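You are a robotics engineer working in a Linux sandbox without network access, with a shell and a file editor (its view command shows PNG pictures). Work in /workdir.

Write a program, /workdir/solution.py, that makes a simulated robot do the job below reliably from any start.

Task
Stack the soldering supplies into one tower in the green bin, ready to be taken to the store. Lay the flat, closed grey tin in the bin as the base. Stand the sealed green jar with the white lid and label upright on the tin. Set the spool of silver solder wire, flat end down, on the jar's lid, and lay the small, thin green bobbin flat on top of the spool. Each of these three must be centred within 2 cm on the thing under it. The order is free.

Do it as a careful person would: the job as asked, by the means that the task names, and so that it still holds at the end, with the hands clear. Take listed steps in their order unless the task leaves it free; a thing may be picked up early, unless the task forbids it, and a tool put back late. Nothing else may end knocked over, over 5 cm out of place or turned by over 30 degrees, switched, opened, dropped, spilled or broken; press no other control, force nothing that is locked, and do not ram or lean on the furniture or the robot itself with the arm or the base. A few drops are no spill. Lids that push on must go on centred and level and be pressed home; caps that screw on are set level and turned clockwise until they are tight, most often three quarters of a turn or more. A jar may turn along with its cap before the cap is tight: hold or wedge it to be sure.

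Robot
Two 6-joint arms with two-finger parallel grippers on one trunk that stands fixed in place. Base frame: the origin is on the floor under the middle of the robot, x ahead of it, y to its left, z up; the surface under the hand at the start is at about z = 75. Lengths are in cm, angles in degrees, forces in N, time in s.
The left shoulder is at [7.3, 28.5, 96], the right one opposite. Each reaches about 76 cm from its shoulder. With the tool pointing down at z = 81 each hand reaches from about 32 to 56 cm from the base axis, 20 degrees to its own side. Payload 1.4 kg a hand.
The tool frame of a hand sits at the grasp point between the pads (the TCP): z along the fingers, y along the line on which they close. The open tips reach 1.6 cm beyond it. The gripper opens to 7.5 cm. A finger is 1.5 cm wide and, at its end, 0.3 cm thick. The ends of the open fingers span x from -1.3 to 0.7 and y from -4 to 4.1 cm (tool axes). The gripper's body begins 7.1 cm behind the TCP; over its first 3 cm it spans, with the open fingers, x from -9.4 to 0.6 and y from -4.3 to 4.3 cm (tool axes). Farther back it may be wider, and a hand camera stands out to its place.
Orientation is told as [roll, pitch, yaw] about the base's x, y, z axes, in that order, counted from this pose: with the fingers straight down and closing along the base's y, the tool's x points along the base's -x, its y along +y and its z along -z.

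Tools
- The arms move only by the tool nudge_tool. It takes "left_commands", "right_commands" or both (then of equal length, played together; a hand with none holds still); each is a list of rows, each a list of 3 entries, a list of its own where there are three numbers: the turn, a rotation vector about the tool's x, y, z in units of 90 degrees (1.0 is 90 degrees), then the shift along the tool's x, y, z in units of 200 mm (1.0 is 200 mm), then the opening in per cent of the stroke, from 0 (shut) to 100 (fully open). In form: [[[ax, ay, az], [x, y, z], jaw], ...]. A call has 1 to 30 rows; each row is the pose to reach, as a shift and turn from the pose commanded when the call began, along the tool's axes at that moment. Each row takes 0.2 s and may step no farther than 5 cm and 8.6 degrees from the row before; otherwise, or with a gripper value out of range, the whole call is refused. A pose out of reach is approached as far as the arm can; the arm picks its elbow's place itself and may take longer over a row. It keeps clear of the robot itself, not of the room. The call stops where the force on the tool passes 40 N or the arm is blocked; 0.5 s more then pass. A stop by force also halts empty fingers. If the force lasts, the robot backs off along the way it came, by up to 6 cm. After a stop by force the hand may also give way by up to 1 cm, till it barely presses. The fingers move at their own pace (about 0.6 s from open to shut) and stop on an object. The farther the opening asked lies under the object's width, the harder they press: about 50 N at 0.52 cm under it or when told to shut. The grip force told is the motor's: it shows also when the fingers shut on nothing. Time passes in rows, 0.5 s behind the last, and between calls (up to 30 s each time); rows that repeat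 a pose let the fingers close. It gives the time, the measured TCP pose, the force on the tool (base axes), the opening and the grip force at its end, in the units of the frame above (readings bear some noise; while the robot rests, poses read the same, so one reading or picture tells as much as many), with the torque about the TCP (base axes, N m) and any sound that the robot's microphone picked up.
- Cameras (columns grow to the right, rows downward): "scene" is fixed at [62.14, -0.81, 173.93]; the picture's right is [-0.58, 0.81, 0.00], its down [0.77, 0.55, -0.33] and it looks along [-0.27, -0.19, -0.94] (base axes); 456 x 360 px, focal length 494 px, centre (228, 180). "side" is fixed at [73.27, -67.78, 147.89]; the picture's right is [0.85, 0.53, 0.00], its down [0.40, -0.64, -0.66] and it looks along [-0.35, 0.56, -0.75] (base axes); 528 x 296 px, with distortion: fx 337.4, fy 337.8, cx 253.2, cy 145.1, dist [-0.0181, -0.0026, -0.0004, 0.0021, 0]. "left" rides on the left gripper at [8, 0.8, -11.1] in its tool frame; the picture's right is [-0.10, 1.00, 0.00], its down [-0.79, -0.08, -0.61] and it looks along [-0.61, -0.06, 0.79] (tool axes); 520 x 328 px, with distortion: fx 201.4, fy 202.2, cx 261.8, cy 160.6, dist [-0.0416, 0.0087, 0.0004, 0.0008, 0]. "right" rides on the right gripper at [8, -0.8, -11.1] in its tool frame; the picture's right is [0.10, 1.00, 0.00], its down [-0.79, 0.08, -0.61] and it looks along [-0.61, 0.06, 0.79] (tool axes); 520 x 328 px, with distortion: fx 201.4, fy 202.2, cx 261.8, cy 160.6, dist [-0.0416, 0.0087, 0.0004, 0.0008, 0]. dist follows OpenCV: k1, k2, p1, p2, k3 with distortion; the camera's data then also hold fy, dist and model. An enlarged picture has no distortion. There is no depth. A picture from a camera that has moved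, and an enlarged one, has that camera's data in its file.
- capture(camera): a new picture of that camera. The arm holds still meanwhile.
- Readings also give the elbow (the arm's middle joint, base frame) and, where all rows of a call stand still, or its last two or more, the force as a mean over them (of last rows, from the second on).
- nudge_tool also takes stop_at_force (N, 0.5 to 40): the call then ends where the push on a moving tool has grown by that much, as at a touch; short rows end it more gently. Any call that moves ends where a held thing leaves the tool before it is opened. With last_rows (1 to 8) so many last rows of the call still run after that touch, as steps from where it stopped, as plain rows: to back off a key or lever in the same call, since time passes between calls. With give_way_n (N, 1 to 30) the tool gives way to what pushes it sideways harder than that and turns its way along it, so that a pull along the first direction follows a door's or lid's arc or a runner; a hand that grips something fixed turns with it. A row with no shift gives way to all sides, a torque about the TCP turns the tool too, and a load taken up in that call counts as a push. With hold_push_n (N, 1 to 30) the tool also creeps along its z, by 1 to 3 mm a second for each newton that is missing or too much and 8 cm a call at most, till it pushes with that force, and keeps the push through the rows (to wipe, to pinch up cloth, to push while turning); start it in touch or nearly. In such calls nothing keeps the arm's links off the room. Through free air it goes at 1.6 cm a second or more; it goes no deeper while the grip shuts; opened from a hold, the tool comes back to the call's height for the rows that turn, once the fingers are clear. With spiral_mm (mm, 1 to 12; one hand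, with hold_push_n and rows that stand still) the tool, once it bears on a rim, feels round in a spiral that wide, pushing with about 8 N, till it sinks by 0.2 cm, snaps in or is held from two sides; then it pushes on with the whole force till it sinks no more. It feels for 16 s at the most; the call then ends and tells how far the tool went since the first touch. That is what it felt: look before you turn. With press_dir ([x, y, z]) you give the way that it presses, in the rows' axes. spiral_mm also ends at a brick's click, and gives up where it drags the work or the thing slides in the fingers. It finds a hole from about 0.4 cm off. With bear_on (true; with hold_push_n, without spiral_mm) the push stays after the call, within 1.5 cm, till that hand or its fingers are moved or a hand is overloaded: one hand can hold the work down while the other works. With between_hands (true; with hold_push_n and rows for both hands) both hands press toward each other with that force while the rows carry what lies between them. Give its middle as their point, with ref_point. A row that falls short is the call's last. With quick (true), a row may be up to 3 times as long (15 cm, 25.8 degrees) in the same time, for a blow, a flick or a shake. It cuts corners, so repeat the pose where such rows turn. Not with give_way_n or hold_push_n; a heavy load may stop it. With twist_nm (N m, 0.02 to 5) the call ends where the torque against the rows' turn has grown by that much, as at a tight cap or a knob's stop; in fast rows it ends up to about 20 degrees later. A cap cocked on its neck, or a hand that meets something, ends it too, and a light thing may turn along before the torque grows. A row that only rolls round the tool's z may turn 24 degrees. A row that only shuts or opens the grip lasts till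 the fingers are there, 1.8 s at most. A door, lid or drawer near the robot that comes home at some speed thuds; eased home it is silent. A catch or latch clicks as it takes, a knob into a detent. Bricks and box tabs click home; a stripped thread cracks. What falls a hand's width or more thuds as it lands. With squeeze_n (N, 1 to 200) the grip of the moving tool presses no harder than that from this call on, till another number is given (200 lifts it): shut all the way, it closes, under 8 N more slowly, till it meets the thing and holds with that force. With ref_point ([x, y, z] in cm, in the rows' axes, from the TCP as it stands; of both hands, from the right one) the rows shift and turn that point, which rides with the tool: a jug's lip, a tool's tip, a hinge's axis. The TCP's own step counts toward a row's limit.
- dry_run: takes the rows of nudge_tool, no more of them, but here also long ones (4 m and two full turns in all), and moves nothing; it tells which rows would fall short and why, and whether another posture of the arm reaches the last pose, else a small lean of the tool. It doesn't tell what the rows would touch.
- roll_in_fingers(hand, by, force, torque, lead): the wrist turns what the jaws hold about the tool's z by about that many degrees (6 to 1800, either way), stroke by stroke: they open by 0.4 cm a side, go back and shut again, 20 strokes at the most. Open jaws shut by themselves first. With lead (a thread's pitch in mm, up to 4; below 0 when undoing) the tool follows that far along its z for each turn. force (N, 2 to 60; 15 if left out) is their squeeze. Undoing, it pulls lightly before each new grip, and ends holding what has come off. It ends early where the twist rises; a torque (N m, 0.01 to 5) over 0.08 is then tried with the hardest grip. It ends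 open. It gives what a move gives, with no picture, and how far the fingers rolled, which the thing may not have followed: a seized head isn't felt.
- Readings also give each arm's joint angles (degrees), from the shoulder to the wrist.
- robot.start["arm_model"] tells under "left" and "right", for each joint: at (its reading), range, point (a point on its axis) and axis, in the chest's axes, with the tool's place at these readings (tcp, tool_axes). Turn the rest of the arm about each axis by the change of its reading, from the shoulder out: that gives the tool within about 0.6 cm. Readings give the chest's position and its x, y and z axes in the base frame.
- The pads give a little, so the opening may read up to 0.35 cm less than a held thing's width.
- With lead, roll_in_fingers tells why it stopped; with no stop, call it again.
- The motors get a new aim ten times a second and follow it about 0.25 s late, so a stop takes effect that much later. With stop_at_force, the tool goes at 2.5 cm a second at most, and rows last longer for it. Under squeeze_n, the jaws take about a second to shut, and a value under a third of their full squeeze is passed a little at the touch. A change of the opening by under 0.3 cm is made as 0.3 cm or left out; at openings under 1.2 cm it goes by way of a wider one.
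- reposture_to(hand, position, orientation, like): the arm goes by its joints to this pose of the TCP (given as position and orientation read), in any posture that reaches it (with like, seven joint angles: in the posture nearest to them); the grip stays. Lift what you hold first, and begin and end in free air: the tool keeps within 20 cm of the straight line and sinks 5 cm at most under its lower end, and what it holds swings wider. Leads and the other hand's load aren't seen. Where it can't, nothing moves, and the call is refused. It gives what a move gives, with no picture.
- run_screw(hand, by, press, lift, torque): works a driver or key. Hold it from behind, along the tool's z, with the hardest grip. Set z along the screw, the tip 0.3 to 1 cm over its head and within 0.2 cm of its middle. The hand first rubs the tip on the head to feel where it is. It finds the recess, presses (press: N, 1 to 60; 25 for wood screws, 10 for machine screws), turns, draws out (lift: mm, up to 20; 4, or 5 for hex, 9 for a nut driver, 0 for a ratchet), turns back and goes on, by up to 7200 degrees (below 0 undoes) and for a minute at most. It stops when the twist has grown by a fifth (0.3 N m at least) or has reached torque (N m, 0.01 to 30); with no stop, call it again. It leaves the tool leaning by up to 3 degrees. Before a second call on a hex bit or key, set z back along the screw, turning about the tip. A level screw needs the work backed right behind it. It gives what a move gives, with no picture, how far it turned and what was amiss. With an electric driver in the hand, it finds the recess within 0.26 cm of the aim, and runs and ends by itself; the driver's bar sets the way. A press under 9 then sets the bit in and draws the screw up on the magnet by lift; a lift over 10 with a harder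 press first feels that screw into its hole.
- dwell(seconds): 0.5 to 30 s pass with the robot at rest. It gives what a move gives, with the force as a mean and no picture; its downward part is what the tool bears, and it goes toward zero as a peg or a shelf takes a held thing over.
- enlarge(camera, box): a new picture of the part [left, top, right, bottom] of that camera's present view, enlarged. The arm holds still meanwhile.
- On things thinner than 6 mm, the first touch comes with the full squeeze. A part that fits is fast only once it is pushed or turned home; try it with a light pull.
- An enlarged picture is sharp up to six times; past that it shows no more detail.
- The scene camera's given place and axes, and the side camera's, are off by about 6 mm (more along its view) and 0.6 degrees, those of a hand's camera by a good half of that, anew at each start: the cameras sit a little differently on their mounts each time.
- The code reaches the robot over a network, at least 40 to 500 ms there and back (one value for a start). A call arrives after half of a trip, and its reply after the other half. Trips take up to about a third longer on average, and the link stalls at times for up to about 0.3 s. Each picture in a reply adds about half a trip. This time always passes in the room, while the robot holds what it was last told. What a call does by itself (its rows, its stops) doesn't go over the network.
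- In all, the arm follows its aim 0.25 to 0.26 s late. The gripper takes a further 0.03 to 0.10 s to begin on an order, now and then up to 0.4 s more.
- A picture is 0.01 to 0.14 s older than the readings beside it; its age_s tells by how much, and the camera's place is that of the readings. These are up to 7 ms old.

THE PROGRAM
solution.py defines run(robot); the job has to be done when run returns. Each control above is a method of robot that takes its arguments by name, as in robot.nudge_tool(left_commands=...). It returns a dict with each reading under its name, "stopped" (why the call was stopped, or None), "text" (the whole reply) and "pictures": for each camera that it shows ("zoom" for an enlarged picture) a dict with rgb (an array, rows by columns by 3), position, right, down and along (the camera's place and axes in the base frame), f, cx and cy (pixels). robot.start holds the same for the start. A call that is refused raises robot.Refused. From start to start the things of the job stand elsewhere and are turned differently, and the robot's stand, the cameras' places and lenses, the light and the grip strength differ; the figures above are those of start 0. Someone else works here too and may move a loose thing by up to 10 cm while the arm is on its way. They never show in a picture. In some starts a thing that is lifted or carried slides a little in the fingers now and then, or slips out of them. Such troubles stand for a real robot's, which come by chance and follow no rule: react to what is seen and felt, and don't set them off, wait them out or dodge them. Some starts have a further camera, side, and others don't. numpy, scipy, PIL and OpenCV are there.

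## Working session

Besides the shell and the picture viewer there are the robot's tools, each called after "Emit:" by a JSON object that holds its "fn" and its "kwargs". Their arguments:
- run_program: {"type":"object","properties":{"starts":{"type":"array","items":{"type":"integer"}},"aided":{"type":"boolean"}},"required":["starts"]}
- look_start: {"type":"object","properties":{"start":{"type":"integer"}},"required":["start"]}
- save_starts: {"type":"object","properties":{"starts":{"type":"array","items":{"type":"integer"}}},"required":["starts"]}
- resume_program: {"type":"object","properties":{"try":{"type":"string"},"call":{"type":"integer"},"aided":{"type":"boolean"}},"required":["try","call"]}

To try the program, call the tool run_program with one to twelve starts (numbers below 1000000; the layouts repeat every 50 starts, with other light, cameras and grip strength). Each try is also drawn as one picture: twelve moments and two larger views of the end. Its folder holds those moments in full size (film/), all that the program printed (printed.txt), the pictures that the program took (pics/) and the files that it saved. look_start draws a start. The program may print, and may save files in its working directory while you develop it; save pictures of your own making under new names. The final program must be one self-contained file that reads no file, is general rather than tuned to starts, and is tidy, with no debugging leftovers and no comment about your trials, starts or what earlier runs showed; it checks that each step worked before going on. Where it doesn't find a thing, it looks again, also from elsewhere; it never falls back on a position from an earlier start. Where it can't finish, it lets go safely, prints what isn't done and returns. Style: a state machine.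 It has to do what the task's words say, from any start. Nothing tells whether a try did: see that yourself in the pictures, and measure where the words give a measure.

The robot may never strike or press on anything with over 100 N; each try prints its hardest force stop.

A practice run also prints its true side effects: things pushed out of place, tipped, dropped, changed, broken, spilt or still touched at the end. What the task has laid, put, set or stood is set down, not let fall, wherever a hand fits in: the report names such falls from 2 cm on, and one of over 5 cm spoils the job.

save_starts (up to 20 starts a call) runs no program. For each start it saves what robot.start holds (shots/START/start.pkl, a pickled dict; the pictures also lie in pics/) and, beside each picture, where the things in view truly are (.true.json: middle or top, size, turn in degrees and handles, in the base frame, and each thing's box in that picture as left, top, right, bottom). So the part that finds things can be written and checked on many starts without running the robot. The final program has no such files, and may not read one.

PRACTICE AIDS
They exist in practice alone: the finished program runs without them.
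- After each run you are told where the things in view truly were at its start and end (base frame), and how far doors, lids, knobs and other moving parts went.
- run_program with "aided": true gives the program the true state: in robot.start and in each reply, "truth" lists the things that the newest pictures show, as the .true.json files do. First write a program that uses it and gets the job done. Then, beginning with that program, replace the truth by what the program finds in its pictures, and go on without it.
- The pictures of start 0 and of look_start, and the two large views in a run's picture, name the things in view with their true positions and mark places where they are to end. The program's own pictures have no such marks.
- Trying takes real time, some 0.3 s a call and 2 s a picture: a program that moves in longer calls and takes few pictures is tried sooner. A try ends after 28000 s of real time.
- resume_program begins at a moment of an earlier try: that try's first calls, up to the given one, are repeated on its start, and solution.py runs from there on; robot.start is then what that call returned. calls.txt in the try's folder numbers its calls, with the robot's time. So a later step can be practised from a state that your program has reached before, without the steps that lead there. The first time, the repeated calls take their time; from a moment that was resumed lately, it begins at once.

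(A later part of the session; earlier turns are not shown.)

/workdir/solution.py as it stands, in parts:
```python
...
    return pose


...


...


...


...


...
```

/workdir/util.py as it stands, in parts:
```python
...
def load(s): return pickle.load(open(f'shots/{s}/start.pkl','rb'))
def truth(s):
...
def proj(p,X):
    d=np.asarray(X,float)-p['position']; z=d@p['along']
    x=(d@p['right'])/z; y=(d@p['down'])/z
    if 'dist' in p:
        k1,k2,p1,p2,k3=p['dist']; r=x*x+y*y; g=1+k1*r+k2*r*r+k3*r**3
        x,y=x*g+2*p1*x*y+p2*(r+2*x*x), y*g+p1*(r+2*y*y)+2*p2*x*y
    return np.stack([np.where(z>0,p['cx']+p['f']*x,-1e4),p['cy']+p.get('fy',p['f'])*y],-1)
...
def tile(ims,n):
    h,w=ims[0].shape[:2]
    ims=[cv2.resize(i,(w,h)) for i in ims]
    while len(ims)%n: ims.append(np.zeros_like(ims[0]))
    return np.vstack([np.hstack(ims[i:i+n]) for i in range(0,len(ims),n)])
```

View /workdir/pics/a.png

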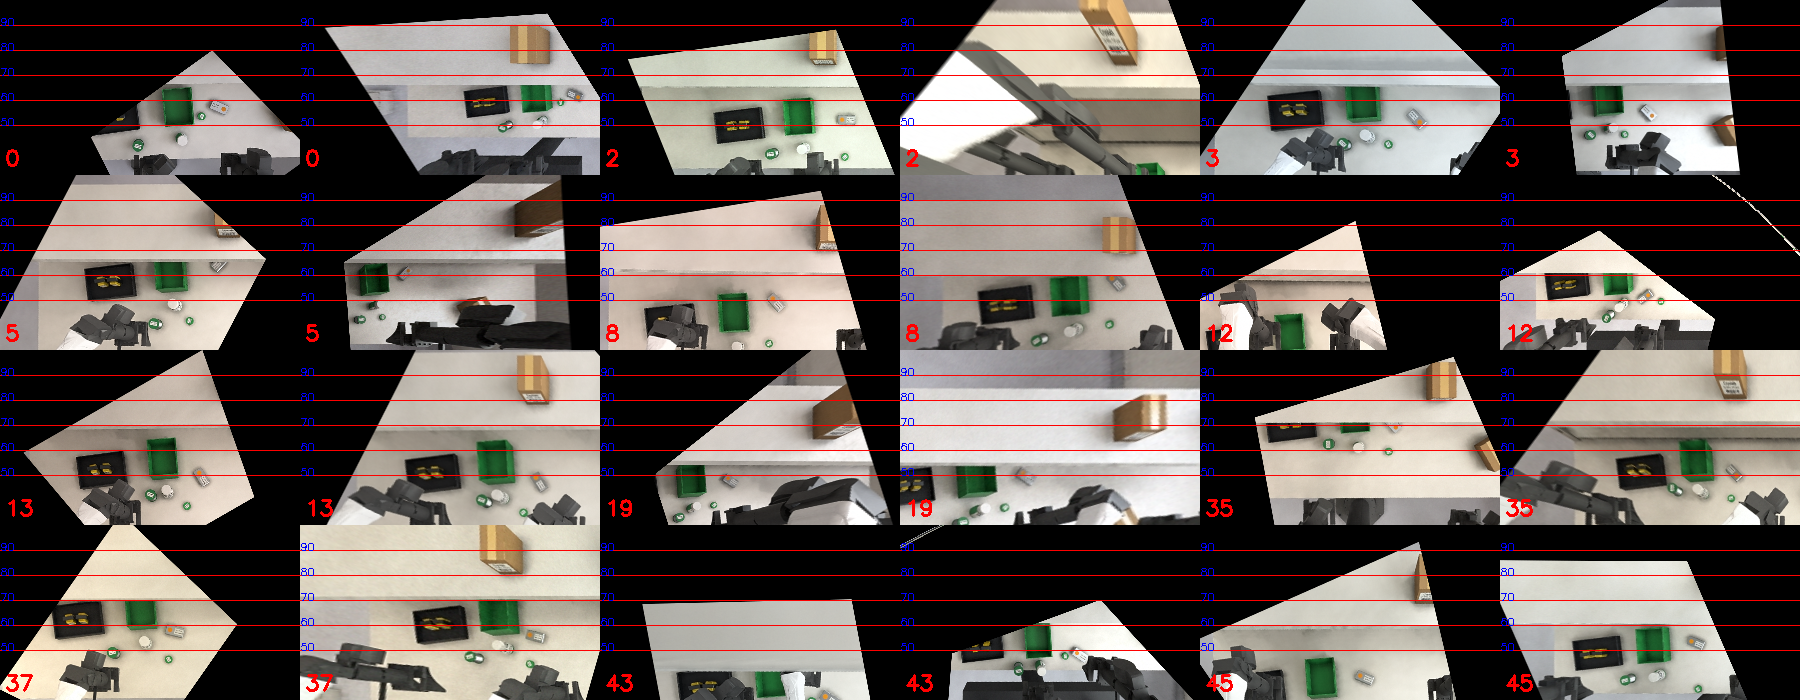

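View /workdir/pics/b.png

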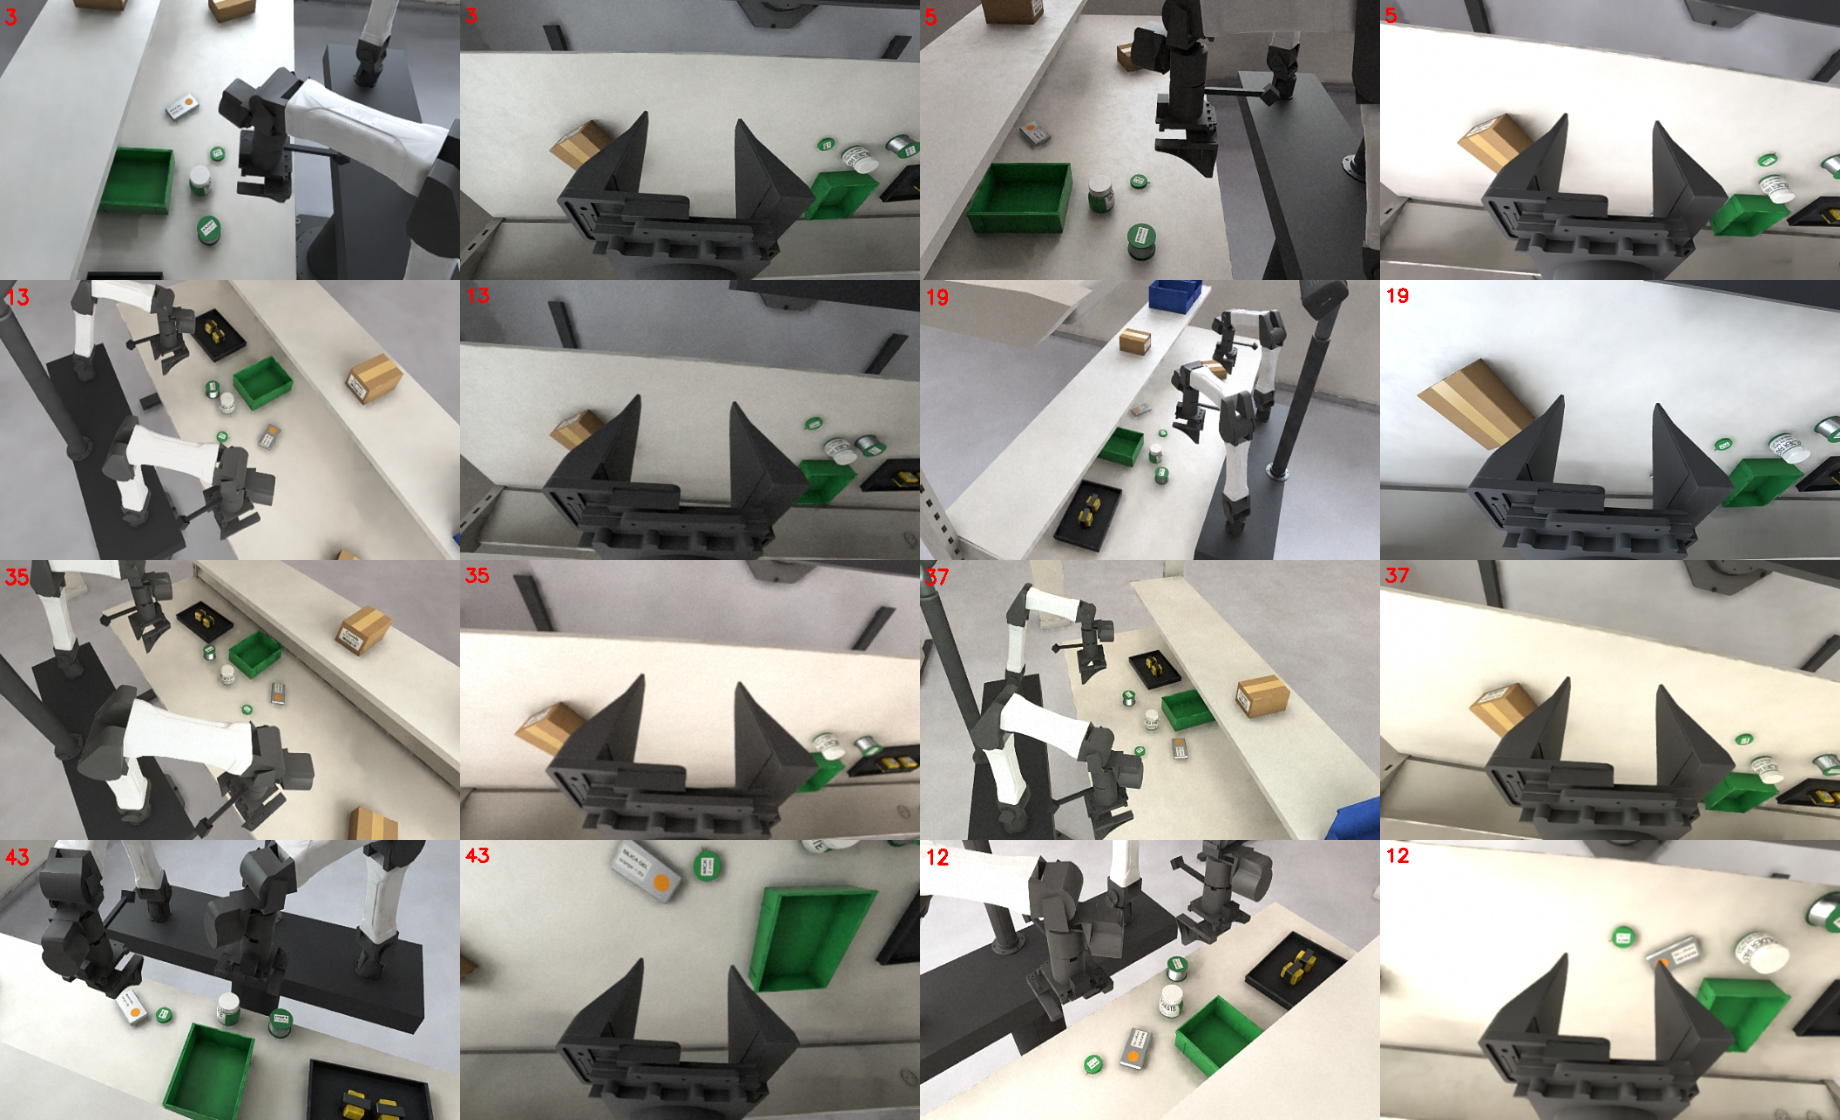

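```bash
cd /workdir; mkdir -p src; cat > src/a_geom.py <<'E'
import cv2
import numpy as np
from scipy.spatial.transform import Rotation

# ---------------------------------------------------------------------------
# Geometry (cm, degrees; poses are 4 x 4 matrices in the base frame)
# ---------------------------------------------------------------------------

BENCH_Z = 75.0
UP = np.array([0.0, 0.0, 1.0])


def unit(v):
    return v / np.maximum(np.linalg.norm(v, axis=-1, keepdims=True), 1e-9)


def wrap(angle, period=360.0):
    return (angle + period / 2) % period - period / 2


def ramp(x, low, high):
    return np.clip((x - low) / (high - low), 0.0, 1.0)


def heading(yaw):
    a = np.radians(yaw)
    return np.stack([np.cos(a), np.sin(a), np.zeros_like(a)], -1)


def frame(x, y, z, origin):
    """Pose(s) from three axes and an origin."""
    top = np.stack(np.broadcast_arrays(x, y, z, origin), -1)
    pose = np.zeros(top.shape[:-2] + (4, 4))
    pose[..., :3, :] = top
    pose[..., 3, 3] = 1.0
    return pose


def upright(origin, yaw=0.0):
    yaw = np.asarray(yaw, float)
    return frame(heading(yaw), heading(yaw + 90), UP, np.asarray(origin, float))


def tool_pose(spot):
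    """Tool pose(s) for spots [x, y, z, yaw, lean]: level jaws, fingers leaning out along yaw."""
    spot = np.asarray(spot, float)
    lean = np.radians(spot[..., 4:5])
    y = heading(spot[..., 3] + 90)
    z = np.sin(lean) * heading(spot[..., 3]) - np.cos(lean) * UP
    return frame(np.cross(y, z), y, z, spot[..., :3])


def spot_of(pose):
    yaw = np.degrees(np.arctan2(-pose[0, 1], pose[1, 1]))
    lean = np.degrees(np.arctan2(pose[:3, 2] @ heading(yaw), -pose[2, 2]))
    return np.array([*pose[:3, 3], yaw, lean])


def yaw_of(pose):
    return np.degrees(np.arctan2(pose[1, 0], pose[0, 0]))


def tilt_of(pose):
    return np.degrees(np.arccos(np.clip(pose[2, 2], -1, 1)))


def inverse(pose):
    return np.linalg.inv(pose)


def carry(pose, points):
    """Points (n x 3) taken through one pose or a stack of poses."""
    return points @ np.swapaxes(pose[..., :3, :3], -1, -2) + pose[..., None, :3, 3]


def local(pose, points):
    return (points - pose[:3, 3]) @ pose[:3, :3]


def shifted(pose, shift):
    pose = pose.copy()
    pose[..., :3, 3] += shift
    return pose


def nudged(twist, pivot):
    """The motion that shifts by twist[:3] and turns by twist[3:] (radians) about a pivot."""
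    motion = np.eye(4)
    motion[:3, :3] = Rotation.from_rotvec(twist[3:]).as_matrix()
    motion[:3, 3] = twist[:3] + pivot - motion[:3, :3] @ pivot
    return motion


def turn_between(a, b):
    """Rotation vector (degrees, base axes) that takes a's axes to b's."""
    return Rotation.from_matrix(b[:3, :3] @ a[:3, :3].T).as_rotvec(degrees=True)


def gap_between(a, b):
    return np.linalg.norm(b[:3, 3] - a[:3, 3]), np.linalg.norm(turn_between(a, b))


def blend(a, b, part):
    twist = np.r_[b[:3, 3] - a[:3, 3], np.radians(turn_between(a, b))]
    return nudged(twist * part, a[:3, 3]) @ a


def grid(*axes):
    return np.stack(np.meshgrid(*axes, indexing="ij"), -1).reshape(-1, len(axes)).astype(float)
E
cat > src/x_probe.py <<'E'
import pickle
np.set_printoptions(precision=2,suppress=True,linewidth=170)
DOWN=np.diag([-1.,1,-1])
class H:
    def __init__(s,robot,n):
        s.robot=robot;s.n=n;s.read(robot.start);s.cmd=s.pose.copy();s.jaw=100
    def read(s,r):
        s.r=r;s.pose=np.eye(4);s.pose[:3,:3]=Rotation.from_euler('xyz',r[s.n+'_orientation'],degrees=True).as_matrix()@DOWN;s.pose[:3,3]=r[s.n+'_position']
    def go(s,T,step=3,tag='',**k):
        d,a=gap_between(s.cmd,T);n=int(max(d/step,a/7))+1
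        P=[blend(s.cmd,T,(i+1)/n) for i in range(n)]
        for j in range(0,n,30):
            rows=[]
            for p in P[j:j+30]:
                D=inverse(s.cmd)@p
                rows.append([(Rotation.from_matrix(D[:3,:3]).as_rotvec(degrees=True)/90).tolist(),(D[:3,3]/20).tolist(),s.jaw])
            s.read(s.robot.nudge_tool(**{s.n+'_commands':rows},**k));s.cmd=p
        r=s.r
        print(tag,'t',r['t'],'cmd',spot_of(T),'err',s.pose[:3,3]-T[:3,3],turn_between(T,s.pose),'F',r[s.n+'_wrist_force'],'w',r[s.n+'_width'],r[s.n+'_finger_force'],r['stopped'])
LOG=[]
def snap(robot,h,cam=None,box=None):
    cam=cam or h.n
    r=robot.capture(camera=cam) if box is None else robot.enlarge(camera=cam,box=box)
    p=list(r['pictures'].values())[0]
    LOG.append(dict(cam=cam,pic=p,pose=h.pose,hand=h.n,q=h.r[h.n+'_joint angles'],w=h.r[h.n+'_width'],truth=r.get('truth')))
def zoom(robot,h,cam,X,rad):
    p=robot.start['pictures'][cam];d=X-p['position'];z=d@p['along']
    u,v,r=p['cx']+p['f']*(d@p['right'])/z,p['cy']+p['f']*(d@p['down'])/z,p['f']*rad/z
    H_,W=p['rgb'].shape[:2]
    snap(robot,h,cam,[int(max(0,u-r)),int(max(0,v-r)),int(min(W,u+r)),int(min(H_,v+r))])
E
cat > src/x_exp2.py <<'E'
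def run(robot):
    R=H(robot,'right');L=H(robot,'left')
    L.go(tool_pose([30,38,96,10,10]))
    R.go(tool_pose([36,-42,88,0,0]))
    for j in (100,66,33,0,100):
        R.jaw=j;R.go(R.cmd);snap(robot,R)
    for yaw in (-90,-45,0,45,90):
        R.go(tool_pose([40,-28,84,yaw,0]))
        snap(robot,R)
        zoom(robot,R,'side',R.pose[:3,3]+[0,0,12],18)
        zoom(robot,R,'scene',R.pose[:3,3]+[0,0,12],18)
    for s in ([52,-16,90,15,10],[52,-16,90,15,25],[52,-16,90,15,40],[52,-16,90,50,25],[52,-16,90,-25,25],[56,-16,88,15,35],[60,-16,86,15,45],[50,-16,92,15,25],[37,-17.8,87,20,0],[37,-17.8,87,20,20],[35,-4,86,40,10],[45.6,-32.2,84,0,20],[45.6,-32.2,80,0,20],[62,-35,84,-20,40],[63,-34,81,-30,42]):
        R.go(tool_pose(s));snap(robot,R)
    R.go(tool_pose([50,-42,82,-10,25]))
    for z in np.arange(79,74.9,-0.3): R.go(tool_pose([50,-42,z,-10,25]),tag='down')
    for z in np.arange(75.4,79,0.6): R.go(tool_pose([50,-42,z,-10,25]),tag='up')
    for x in (50.3,50.6,50.9,50.6,50.3,50): R.go(tool_pose([x,-42,79,-10,25]),tag='x')
    for y in (.3,.6,.9,.6,.3,0): R.go(tool_pose([50,-42+y,79,-10,25]),tag='y')
    R.go(tool_pose([50,-42,75,-10,25]),step=.4,stop_at_force=6,tag='touch');print(R.r['text'])
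    for s in ([35,-4,86,-40,10],[45,-5,92,-40,25],[50,-10,90,-40,35]):
        L.go(tool_pose(s));snap(robot,L)
    pickle.dump(LOG,open('log.pkl','wb'))
E
cat src/a_geom.py src/x_probe.py src/x_exp2.py > solution.py
```

```text
(no output)
```

Emit:
{"fn": "run_program", "kwargs": {"starts": [4], "aided": true}}

```text
start 4: the program ran to its end; ended at 126 s after 102 calls; force stops 0; side effects: none; picture: runs/005_start4/film.png
truly, at the start (base frame, cm): desiccant tin middle [66.4, -35.9, 75.7], turned 143.0 degrees; green pass bin 901 top [55.0, -15.8, 75.4], turned -86.0 degrees; cold paste jar middle [37.0, -17.8, 78.0], turned -30.0 degrees; solder spool middle [35.2, -4.3, 77.0], turned 156.0 degrees; solder wick bobbin middle [45.6, -32.2, 75.4], turned 139.0 degrees; lid middle [37.0, -17.8, 80.6], turned -30.0 degrees; small transformer middle [50.3, 15.8, 77.7], turned -88.0 degrees; black antistatic tray middle [50.0, 19.2, 76.2], turned -83.0 degrees; small transformer middle [49.8, 22.7, 77.7], turned -79.0 degrees; green pass bin middle [55.0, -15.8, 78.0], turned -86.0 degrees
truly, at the end (base frame, cm): desiccant tin middle [66.4, -35.9, 75.7], turned 143.0 degrees; green pass bin 901 top [55.0, -15.8, 75.4], turned -86.0 degrees; cold paste jar middle [37.0, -17.8, 78.0], turned -30.0 degrees; solder spool middle [35.2, -4.3, 77.0], turned 156.0 degrees; solder wick bobbin middle [45.6, -32.2, 75.4], turned 139.0 degrees; green pass bin middle [55.0, -15.8, 78.0], turned -86.0 degrees; lid middle [37.0, -17.8, 80.6], turned -30.0 degrees; small transformer middle [50.3, 15.8, 77.7], turned -88.0 degrees; black antistatic tray middle [50.0, 19.2, 76.2], turned -83.0 degrees; small transformer middle [49.8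, 22.7, 77.7], turned -79.0 degrees; pin headers box middle [50.0, -75.0, 78.0], turned -60.0 degrees; crystals box middle [81.0, -35.0, 108.5], turned -90.0 degrees
25. ] err [-0.24  0.03 -0.53] [ 0.05  0.8  -0.44] F [4.3, -1.3, -1.6] w 7.49 0.0 None
x t 107.2 cmd [ 50. -42.  79. -10.  25.] err [-0.26  0.08 -0.62] [ 0.07  0.9  -0.44] F [6.2, -1.0, -1.5] w 7.49 0.1 None
y t 108.4 cmd [ 50.  -41.7  79.  -10.   25. ] err [-0.28 -0.03 -0.6 ] [ 0.05  0.8  -0.24] F [6.9, -2.4, -2.8] w 7.49 0.1 None
y t 109.5 cmd [ 50.  -41.4  79.  -10.   25. ] err [-0.32 -0.13 -0.56] [ 0.14  0.79 -0.1 ] F [4.6, -0.7, -0.5] w 7.49 0.2 None
y t 110.6 cmd [ 50.  -41.1  79.  -10.   25. ] err [-0.24 -0.04 -0.49] [0.21 0.67 0.04] F [2.9, -1.7, -1.6] w 7.49 0.0 None
y t 111.7 cmd [ 50.  -41.4  79.  -10.   25. ] err [-0.31  0.07 -0.48] [ 0.21  0.67 -0.16] F [3.1, -0.6, -1.6] w 7.49 0.0 None
y t 112.9 cmd [ 50.  -41.7  79.  -10.   25. ] err [-0.34  0.24 -0.5 ] [ 0.21  0.67 -0.26] F [0.4, 0.6, -0.9] w 7.49 0.1 None
y t 114.0 cmd [ 50. -42.  79. -10.  25.] err [-0.42  0.22 -0.51] [ 0.12  0.69 -0.4 ] F [-2.5, 2.2, -0.1] w 7.49 0.1 None
touch t 117.0 cmd [ 50. -42.  75. -10.  25.] err [ 0.19 -0.01  1.78] [-0.3  -0.66 -0.49] F [-0.4, 1.7, -0.2] w 7.49 0.0 stopped in row 10 (right hand): the force on the tool changed by as much as was asked; the commanded pose now lies on the row's line, as far along as the tool got
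t: 117.0
left_position: [29.62, 37.95, 96.02]
left_orientation: [0.3, -9.5, 9.8]
left_wrist_force: [-0.4, 0.4, -0.3]
left_moment: [0.02, 0.01, 0.02]
left_width: 7.49
left_finger_force: 0.1
left_joint angles: [-17.9, -4.1, 0.0, 112.2, 62.5, 89.0, -8.0]
left_elbow: [6.1, 30.0, 122.3]
right_position: [50.19, -42.01, 76.78]
right_orientation: [-0.2, -25.7, -10.4]
right_wrist_force: [-0.4, 1.7, -0.2]
right_moment: [-0.03, 0.09, 0.01]
right_width: 7.49
right_finger_force: 0.0
right_joint angles: [-15.5, 41.3, 0.0, 100.3, 12.8, 87.9, -4.6]
right_elbow: [24.69, -35.21, 115.78]
right joints allow a turn about the tool's z of: [120.0, -110.0]
chest position: [0.01, 0.0, 96.01]
chest axes: [[1.0, 0.0, 0.0], [0.0, 1.0, 0.0], [0.0, 0.0, 1.0]]
stopped in row 10 (right hand): the force on the tool changed by as much as was asked; the commanded pose now lies on the row's line, as far along as the tool got
 t 120.9 cmd [ 35.  -4.  86. -40.  10.] err [-0.46  0.14  0.14] [-0.13 -0.15  0.4 ] F [-2.3, 2.4, -0.4] w 7.49 0.0 None
 t 123.2 cmd [ 45.  -5.  92. -40.  25.] err [-0.68 -0.12  0.05] [-0.01  0.13  0.36] F [-8.9, 8.2, -3.0] w 7.49 0.0 None
 t 125.3 cmd [ 50. -10.  90. -40.  35.] err [-0.47  0.07  0.27] [-0.32  0.    0.03] F [-3.7, 3.8, -0.3] w 7.49 0.0 None
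```

```bash
cd /workdir; sed -n '1,2p;8,51p' runs/005_start4/printed.txt | sed 's/ w 7.*//; s/  */ /g'
python3 -c "
from util import *
L=pickle.load(open('runs/005_start4/log.pkl','rb'))
cv2.imwrite('pics/a.png',tile([l['pic']['rgb'][:,100:-100,::-1] for l in L if l['cam']=='side']+[l['pic']['rgb'][:,:,::-1] for l in L if l['cam']=='scene'],5))
H=[l for l in L if l['cam'] in('right','left')]
cv2.imwrite('pics/b.png',tile([H[i]['pic']['rgb'][:,:,::-1] for i in (0,3,5,9,10,11,12,15,16,18,19,22,23,24,25,27)],4))
"
```

```text
 t 3.3 cmd [30. 38. 96. 10. 10.] err [-0.36 -0.03 0. ] [ 0.21 0.54 -0.15] F [-2.7, -2.1, -1.4]
 t 5.8 cmd [ 36. -42. 88. -0. 0.] err [-0.3 0.1 0.16] [ 0. 0.2 -0.2] F [-5.7, 2.9, -0.1]
 t 19.1 cmd [ 40. -28. 84. -90. 0.] err [ 0. -0.08 -0.25] [0.1 0.7 0.1] F [5.4, -1.5, -1.9]
 t 23.3 cmd [ 40. -28. 84. -45. 0.] err [-0.09 -0.07 0.13] [ 0.07 -0.21 -0.5 ] F [-5.9, 0.4, 0.1]
 t 27.6 cmd [ 40. -28. 84. -0. 0.] err [-0.04 -0.09 0.18] [-0. -0.2 -0.5] F [1.9, 0.0, -0.7]
 t 31.6 cmd [ 40. -28. 84. 45. 0.] err [-0.04 -0.05 -0.28] [ 0. 0.42 -0.7 ] F [5.3, 1.1, 0.2]
 t 35.7 cmd [ 40. -28. 84. 90. 0.] err [-0.14 -0.07 -0.27] [ 0.1 0.4 -0.7] F [3.6, 0.7, -0.7]
 t 40.8 cmd [ 52. -16. 90. 15. 10.] err [ 0.13 -0.1 0.26] [ 0.51 -0.38 0.27] F [7.8, 1.3, 1.6]
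 t 42.9 cmd [ 52. -16. 90. 15. 25.] err [ 0.07 -0.08 -0.43] [0.05 0.53 0.08] F [8.7, 2.2, 1.6]
 t 45.0 cmd [ 52. -16. 90. 15. 40.] err [ 0.06 0.01 -0.46] [ 0.02 0.83 -0.01] F [5.6, 1.4, 1.1]
 t 47.7 cmd [ 52. -16. 90. 50. 25.] err [-0.09 0.08 0.3 ] [-0.02 -0.34 -0.43] F [-0.1, 0.6, 0.6]
 t 51.4 cmd [ 52. -16. 90. -25. 25.] err [-0.04 -0.1 0.23] [ 0.45 -0.1 0.51] F [-10.6, -6.0, -2.7]
 t 54.2 cmd [ 56. -16. 88. 15. 35.] err [-0.03 0.09 -0.4 ] [-0.02 0.41 -0.44] F [-1.3, 0.7, -0.3]
 t 56.1 cmd [ 60. -16. 86. 15. 45.] err [0.18 0.17 0.91] [ 0.38 -0.62 -0.49] F [-3.1, 0.6, 1.8]
 t 58.4 cmd [ 50. -16. 92. 15. 25.] err [-0.06 -0.14 -0.84] [0.05 0.84 0.32] F [5.0, 0.5, 0.2]
 t 60.9 cmd [ 37. -17.8 87. 20. 0. ] err [ 0.23 -0.05 -0.3 ] [-0.16 0.15 -0.5 ] F [8.4, 1.5, -0.4]
 t 63.0 cmd [ 37. -17.8 87. 20. 20. ] err [ 0.11 -0.03 -0.18] [-0.05 0.41 -0.37] F [5.4, 1.1, 0.2]
 t 65.5 cmd [35. -4. 86. 40. 10.] err [-0.02 -0.15 0.23] [ 0.27 -0.17 -0.58] F [-6.1, -6.2, -0.2]
 t 69.1 cmd [ 45.6 -32.2 84. -0. 20. ] err [-0.45 0.03 0.08] [-0.19 0.4 -0.27] F [-3.6, 1.5, 0.9]
 t 71.0 cmd [ 45.6 -32.2 80. -0. 20. ] err [ 0.2 -0.03 0.49] [-0.28 -0.4 -0.3 ] F [-2.2, 0.5, 2.2]
 t 73.7 cmd [ 62. -35. 84. -20. 40.] err [-0.1 -0.07 0.34] [ 0.29 -0.1 0.36] F [-9.1, -0.3, -0.6]
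 t 75.5 cmd [ 63. -34. 81. -30. 42.] err [-0.32 -0.16 0.12] [0.07 0.42 0.47] F [-8.6, 0.2, 0.9]
 t 78.2 cmd [ 50. -42. 82. -10. 25.] err [ 0.25 -0.02 -0.36] [-0.09 0.02 -0.44] F [7.6, -2.0, -1.3]
down t 79.5 cmd [ 50. -42. 79. -10. 25.] err [ 0.29 -0.03 0.68] [-0.34 -0.85 -0.49] F [0.0, -0.2, 2.3]
down t 80.7 cmd [ 50. -42. 78.7 -10. 25. ] err [ 0.21 -0.06 0.59] [-0.3 -0.66 -0.49] F [0.1, 0.8, 2.2]
down t 81.8 cmd [ 50. -42. 78.4 -10. 25. ] err [ 0.21 -0.05 0.64] [-0.28 -0.56 -0.49] F [-0.5, 0.6, 1.7]
down t 82.8 cmd [ 50. -42. 78.1 -10. 25. ] err [ 0.24 -0.08 0.62] [-0.28 -0.56 -0.49] F [0.4, 1.1, 1.2]
down t 84.0 cmd [ 50. -42. 77.8 -10. 25. ] err [ 0.24 -0.12 0.62] [-0.3 -0.66 -0.49] F [4.4, -0.4, 1.3]
down t 85.1 cmd [ 50. -42. 77.5 -10. 25. ] err [ 0.24 -0.06 0.66] [-0.3 -0.66 -0.49] F [-0.1, -0.6, 1.9]
down t 86.2 cmd [ 50. -42. 77.2 -10. 25. ] err [ 0.23 -0.09 0.57] [-0.28 -0.56 -0.49] F [-1.1, 0.3, 1.6]
down t 87.3 cmd [ 50. -42. 76.9 -10. 25. ] err [ 0.25 -0.05 0.65] [-0.3 -0.66 -0.49] F [0.6, 0.2, 1.9]
down t 88.4 cmd [ 50. -42. 76.6 -10. 25. ] err [ 0.23 -0.08 0.65] [-0.3 -0.66 -0.49] F [-0.4, 0.6, 1.2]
down t 89.5 cmd [ 50. -42. 76.3 -10. 25. ] err [ 0.2 -0.06 0.62] [-0.28 -0.56 -0.49] F [0.3, 0.6, 2.2]
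down t 90.6 cmd [ 50. -42. 76. -10. 25.] err [ 0.21 -0.04 0.76] [-0.3 -0.66 -0.39] F [-0.1, 0.9, 2.4]
down t 91.7 cmd [ 50. -42. 75.7 -10. 25. ] err [ 0.2 -0.07 1.04] [-0.3 -0.66 -0.49] F [-1.0, 1.1, 4.1]
down t 92.8 cmd [ 50. -42. 75.4 -10. 25. ] err [ 0.2 -0.09 1.31] [-0.3 -0.66 -0.49] F [-3.6, 0.1, 5.5]
down t 93.9 cmd [ 50. -42. 75.1 -10. 25. ] err [ 0.2 -0.1 1.6] [-0.3 -0.66 -0.49] F [-4.0, 1.1, 6.7]
up t 95.0 cmd [ 50. -42. 75.4 -10. 25. ] err [ 0.21 -0.07 1.32] [-0.3 -0.66 -0.49] F [-1.8, 0.5, 6.8]
up t 96.2 cmd [ 50. -42. 76. -10. 25.] err [ 0.2 -0.1 0.74] [-0.3 -0.66 -0.49] F [-0.2, 0.2, 3.7]
up t 97.3 cmd [ 50. -42. 76.6 -10. 25. ] err [ 0.21 -0.07 0.18] [-0.3 -0.66 -0.49] F [1.3, 0.0, 0.7]
up t 98.4 cmd [ 50. -42. 77.2 -10. 25. ] err [ 0.23 -0.05 -0.37] [-0.3 -0.66 -0.49] F [0.8, 0.4, -2.5]
up t 99.5 cmd [ 50. -42. 77.8 -10. 25. ] err [-0.46 0.09 -0.89] [ 0.07 0.9 -0.44] F [0.1, 0.9, -2.1]
up t 100.6 cmd [ 50. -42. 78.4 -10. 25. ] err [-0.51 0.11 -0.88] [ 0.07 0.9 -0.44] F [-0.2, 0.3, -2.0]
x t 101.7 cmd [ 50.3 -42. 79. -10. 25. ] err [-0.5 0.08 -0.86] [ 0.07 0.9 -0.44] F [0.0, 0.9, -2.5]
x t 102.8 cmd [ 50.6 -42. 79. -10. 25. ] err [-0.27 -0.03 -0.42] [-0.05 0.21 -0.34] F [-1.5, 0.7, -1.5]
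x t 104.0 cmd [ 50.9 -42. 79. -10. 25. ] err [-0.25 -0.11 -0.11] [-0.2 -0.07 -0.38] F [-3.2, 0.9, 0.5]
```

View /workdir/pics/a.png

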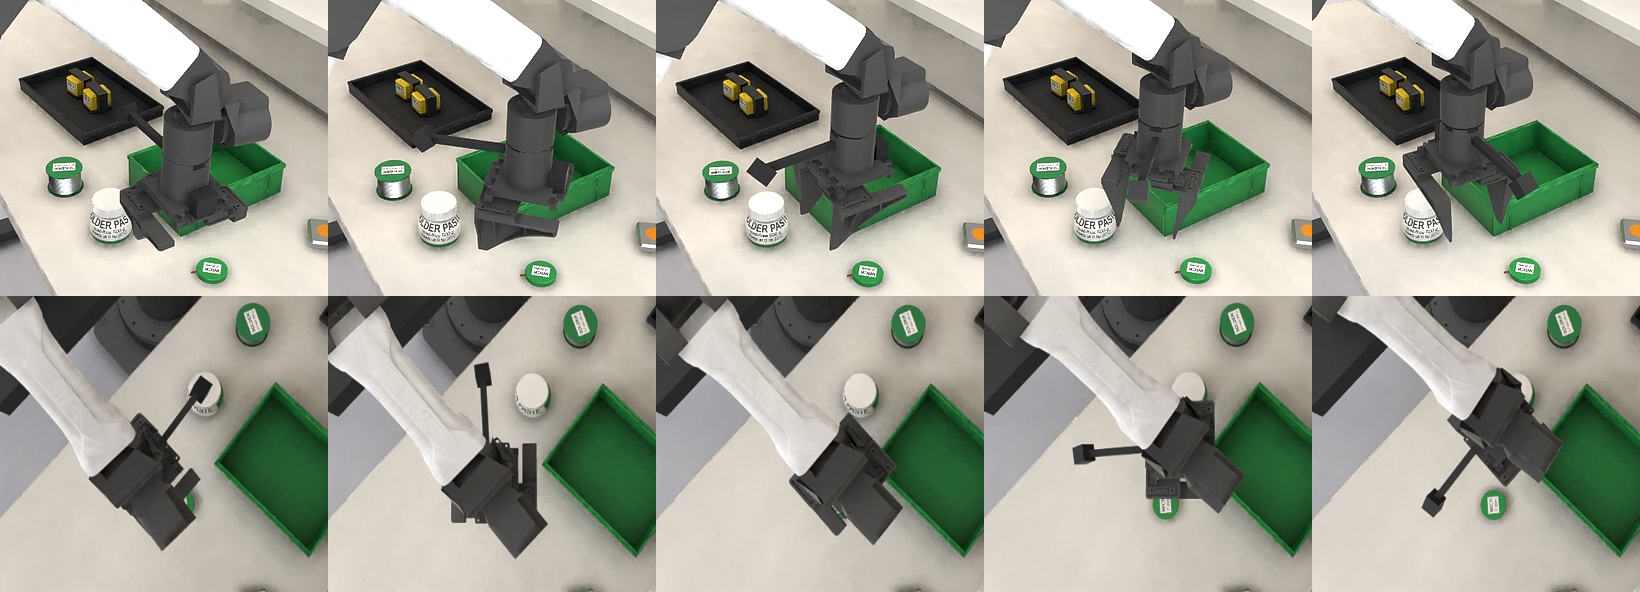

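View /workdir/pics/b.png

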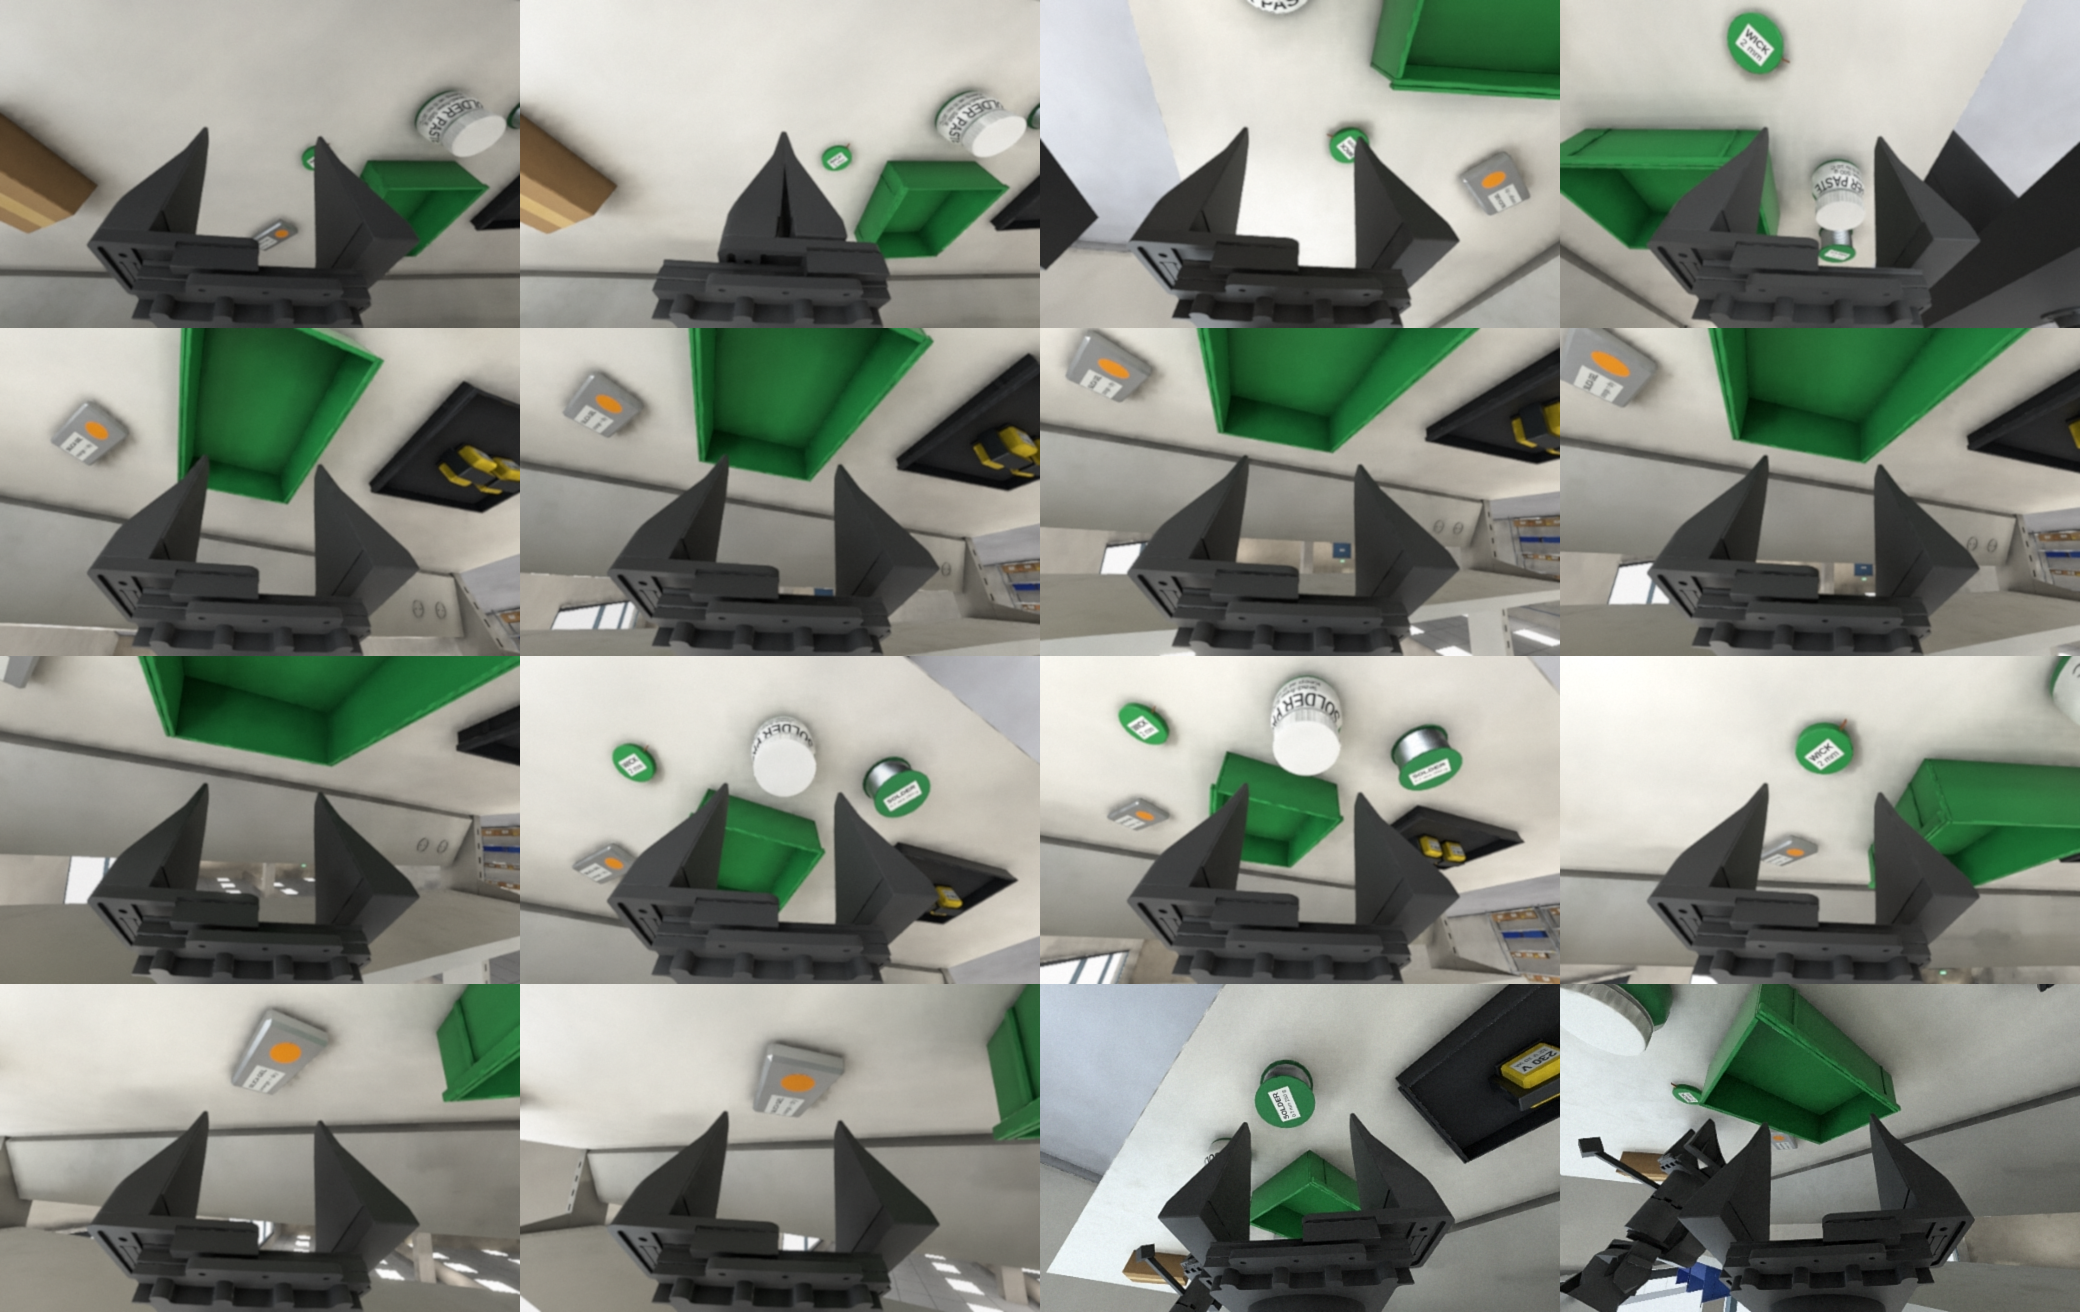

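```bash
cd /workdir; cat > meas.py <<'E'
from util import *
def pic(f):
    p=json.load(open(f+'.json'));p={k:(np.array(v) if isinstance(v,list) else v) for k,v in p.items()};p['rgb']=cv2.imread(f+'.png')[:,:,::-1].copy();return p
def rect(p,c,yaw,z,r,s):
    a=np.radians(yaw);u=np.arange(-r,r,1/s)+.5/s;U,V=np.meshgrid(u,-u)
    X=np.stack([c[0]+U*np.cos(a)-V*np.sin(a),c[1]+U*np.sin(a)+V*np.cos(a),U*0+z],-1)
    uv=proj(p,X).astype(np.float32);im=cv2.remap(p['rgb'],uv[...,0]-.5,uv[...,1]-.5,cv2.INTER_CUBIC)[:,:,::-1].copy()
    n=im.shape[0]
    for k in range(-int(r),int(r)+1):
        for j in range(-int(r),int(r)+1): cv2.circle(im,(int(n/2+k*s),int(n/2+j*s)),1,(0,0,255),-1)
    return im
T=truth(0);d='runs/004_start0/pics/'
ims=[]
for f,n,z,r in (('006','desiccant tin',76.4,6),('008','solder spool',79,4),('009','solder wick bobbin',75.9,4),('010','green pass bin',81,12)):
    ims.append(rect(pic(d+f+'_zoom'),T[n]['centre'],T[n]['yaw'],z,r,240/r))
L=pickle.load(open('runs/005_start4/log.pkl','rb'))
S=[l for l in L if l['cam']=='side'];H=[l for l in L if l['cam'] in('right','left')]
up=lambda im: cv2.resize(im[:,:,::-1],(480,480),interpolation=cv2.INTER_CUBIC)
ims+=[up(S[1]['pic']['rgb'][145:265,135:255]),up(pic(d+'002_zoom')['rgb'][90:327,60:297]),up(pic(d+'001_zoom')['rgb'][60:290,145:375]),up(H[24]['pic']['rgb'][40:160,215:335])]
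cv2.imwrite('pics/a.png',tile(ims,4))
p=H[0]['pic'];print({k:v for k,v in p.items() if k!='rgb'})
import collections
for s in range(0,50,7):
    st=load(s);print(s,[(c,p['rgb'].shape[:2],p['f']) for c,p in st['pictures'].items()])
E
python3 meas.py
```

```text
{'position': array([ 27.55, -42.6 ,  99.27]), 'right': array([-9.380e-02,  9.956e-01, -7.000e-04]), 'down': array([0.7888, 0.0748, 0.6102]), 'along': array([ 0.6075,  0.0566, -0.7923]), 'f': 201.4, 'cx': 261.8, 'cy': 160.6, 'fy': 202.2, 'dist': array([-0.0416,  0.0087,  0.0004,  0.0008,  0.    ]), 'model': 'radial', 'age_s': 0.049}
0 [('scene', (360, 456), 494.5), ('right', (328, 520), 201.4), ('left', (328, 520), 201.4), ('side', (296, 528), 337.4)]
7 [('scene', (360, 456), 494.5), ('right', (328, 520), 201.4), ('left', (328, 520), 201.4), ('side', (296, 528), 378.1)]
14 [('scene', (360, 456), 371.3), ('right', (328, 520), 201.4), ('left', (328, 520), 201.4), ('side', (296, 528), 361.1)]
21 [('scene', (360, 456), 494.5), ('right', (328, 520), 201.4), ('left', (328, 520), 201.4), ('side', (296, 528), 372.1)]
28 [('scene', (360, 456), 335.5), ('right', (328, 520), 201.4), ('left', (328, 520), 201.4), ('side', (296, 528), 400.3)]
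35 [('scene', (360, 456), 387.5), ('right', (328, 520), 201.4), ('left', (328, 520), 201.4), ('side', (296, 528), 281.8)]
42 [('scene', (360, 456), 408.4), ('right', (328, 520), 201.4), ('left', (328, 520), 201.4), ('side', (296, 528), 400.3)]
49 [('scene', (360, 456), 479.0), ('right', (328, 520), 201.4), ('left', (328, 520), 201.4), ('side', (296, 528), 380.4)]
```

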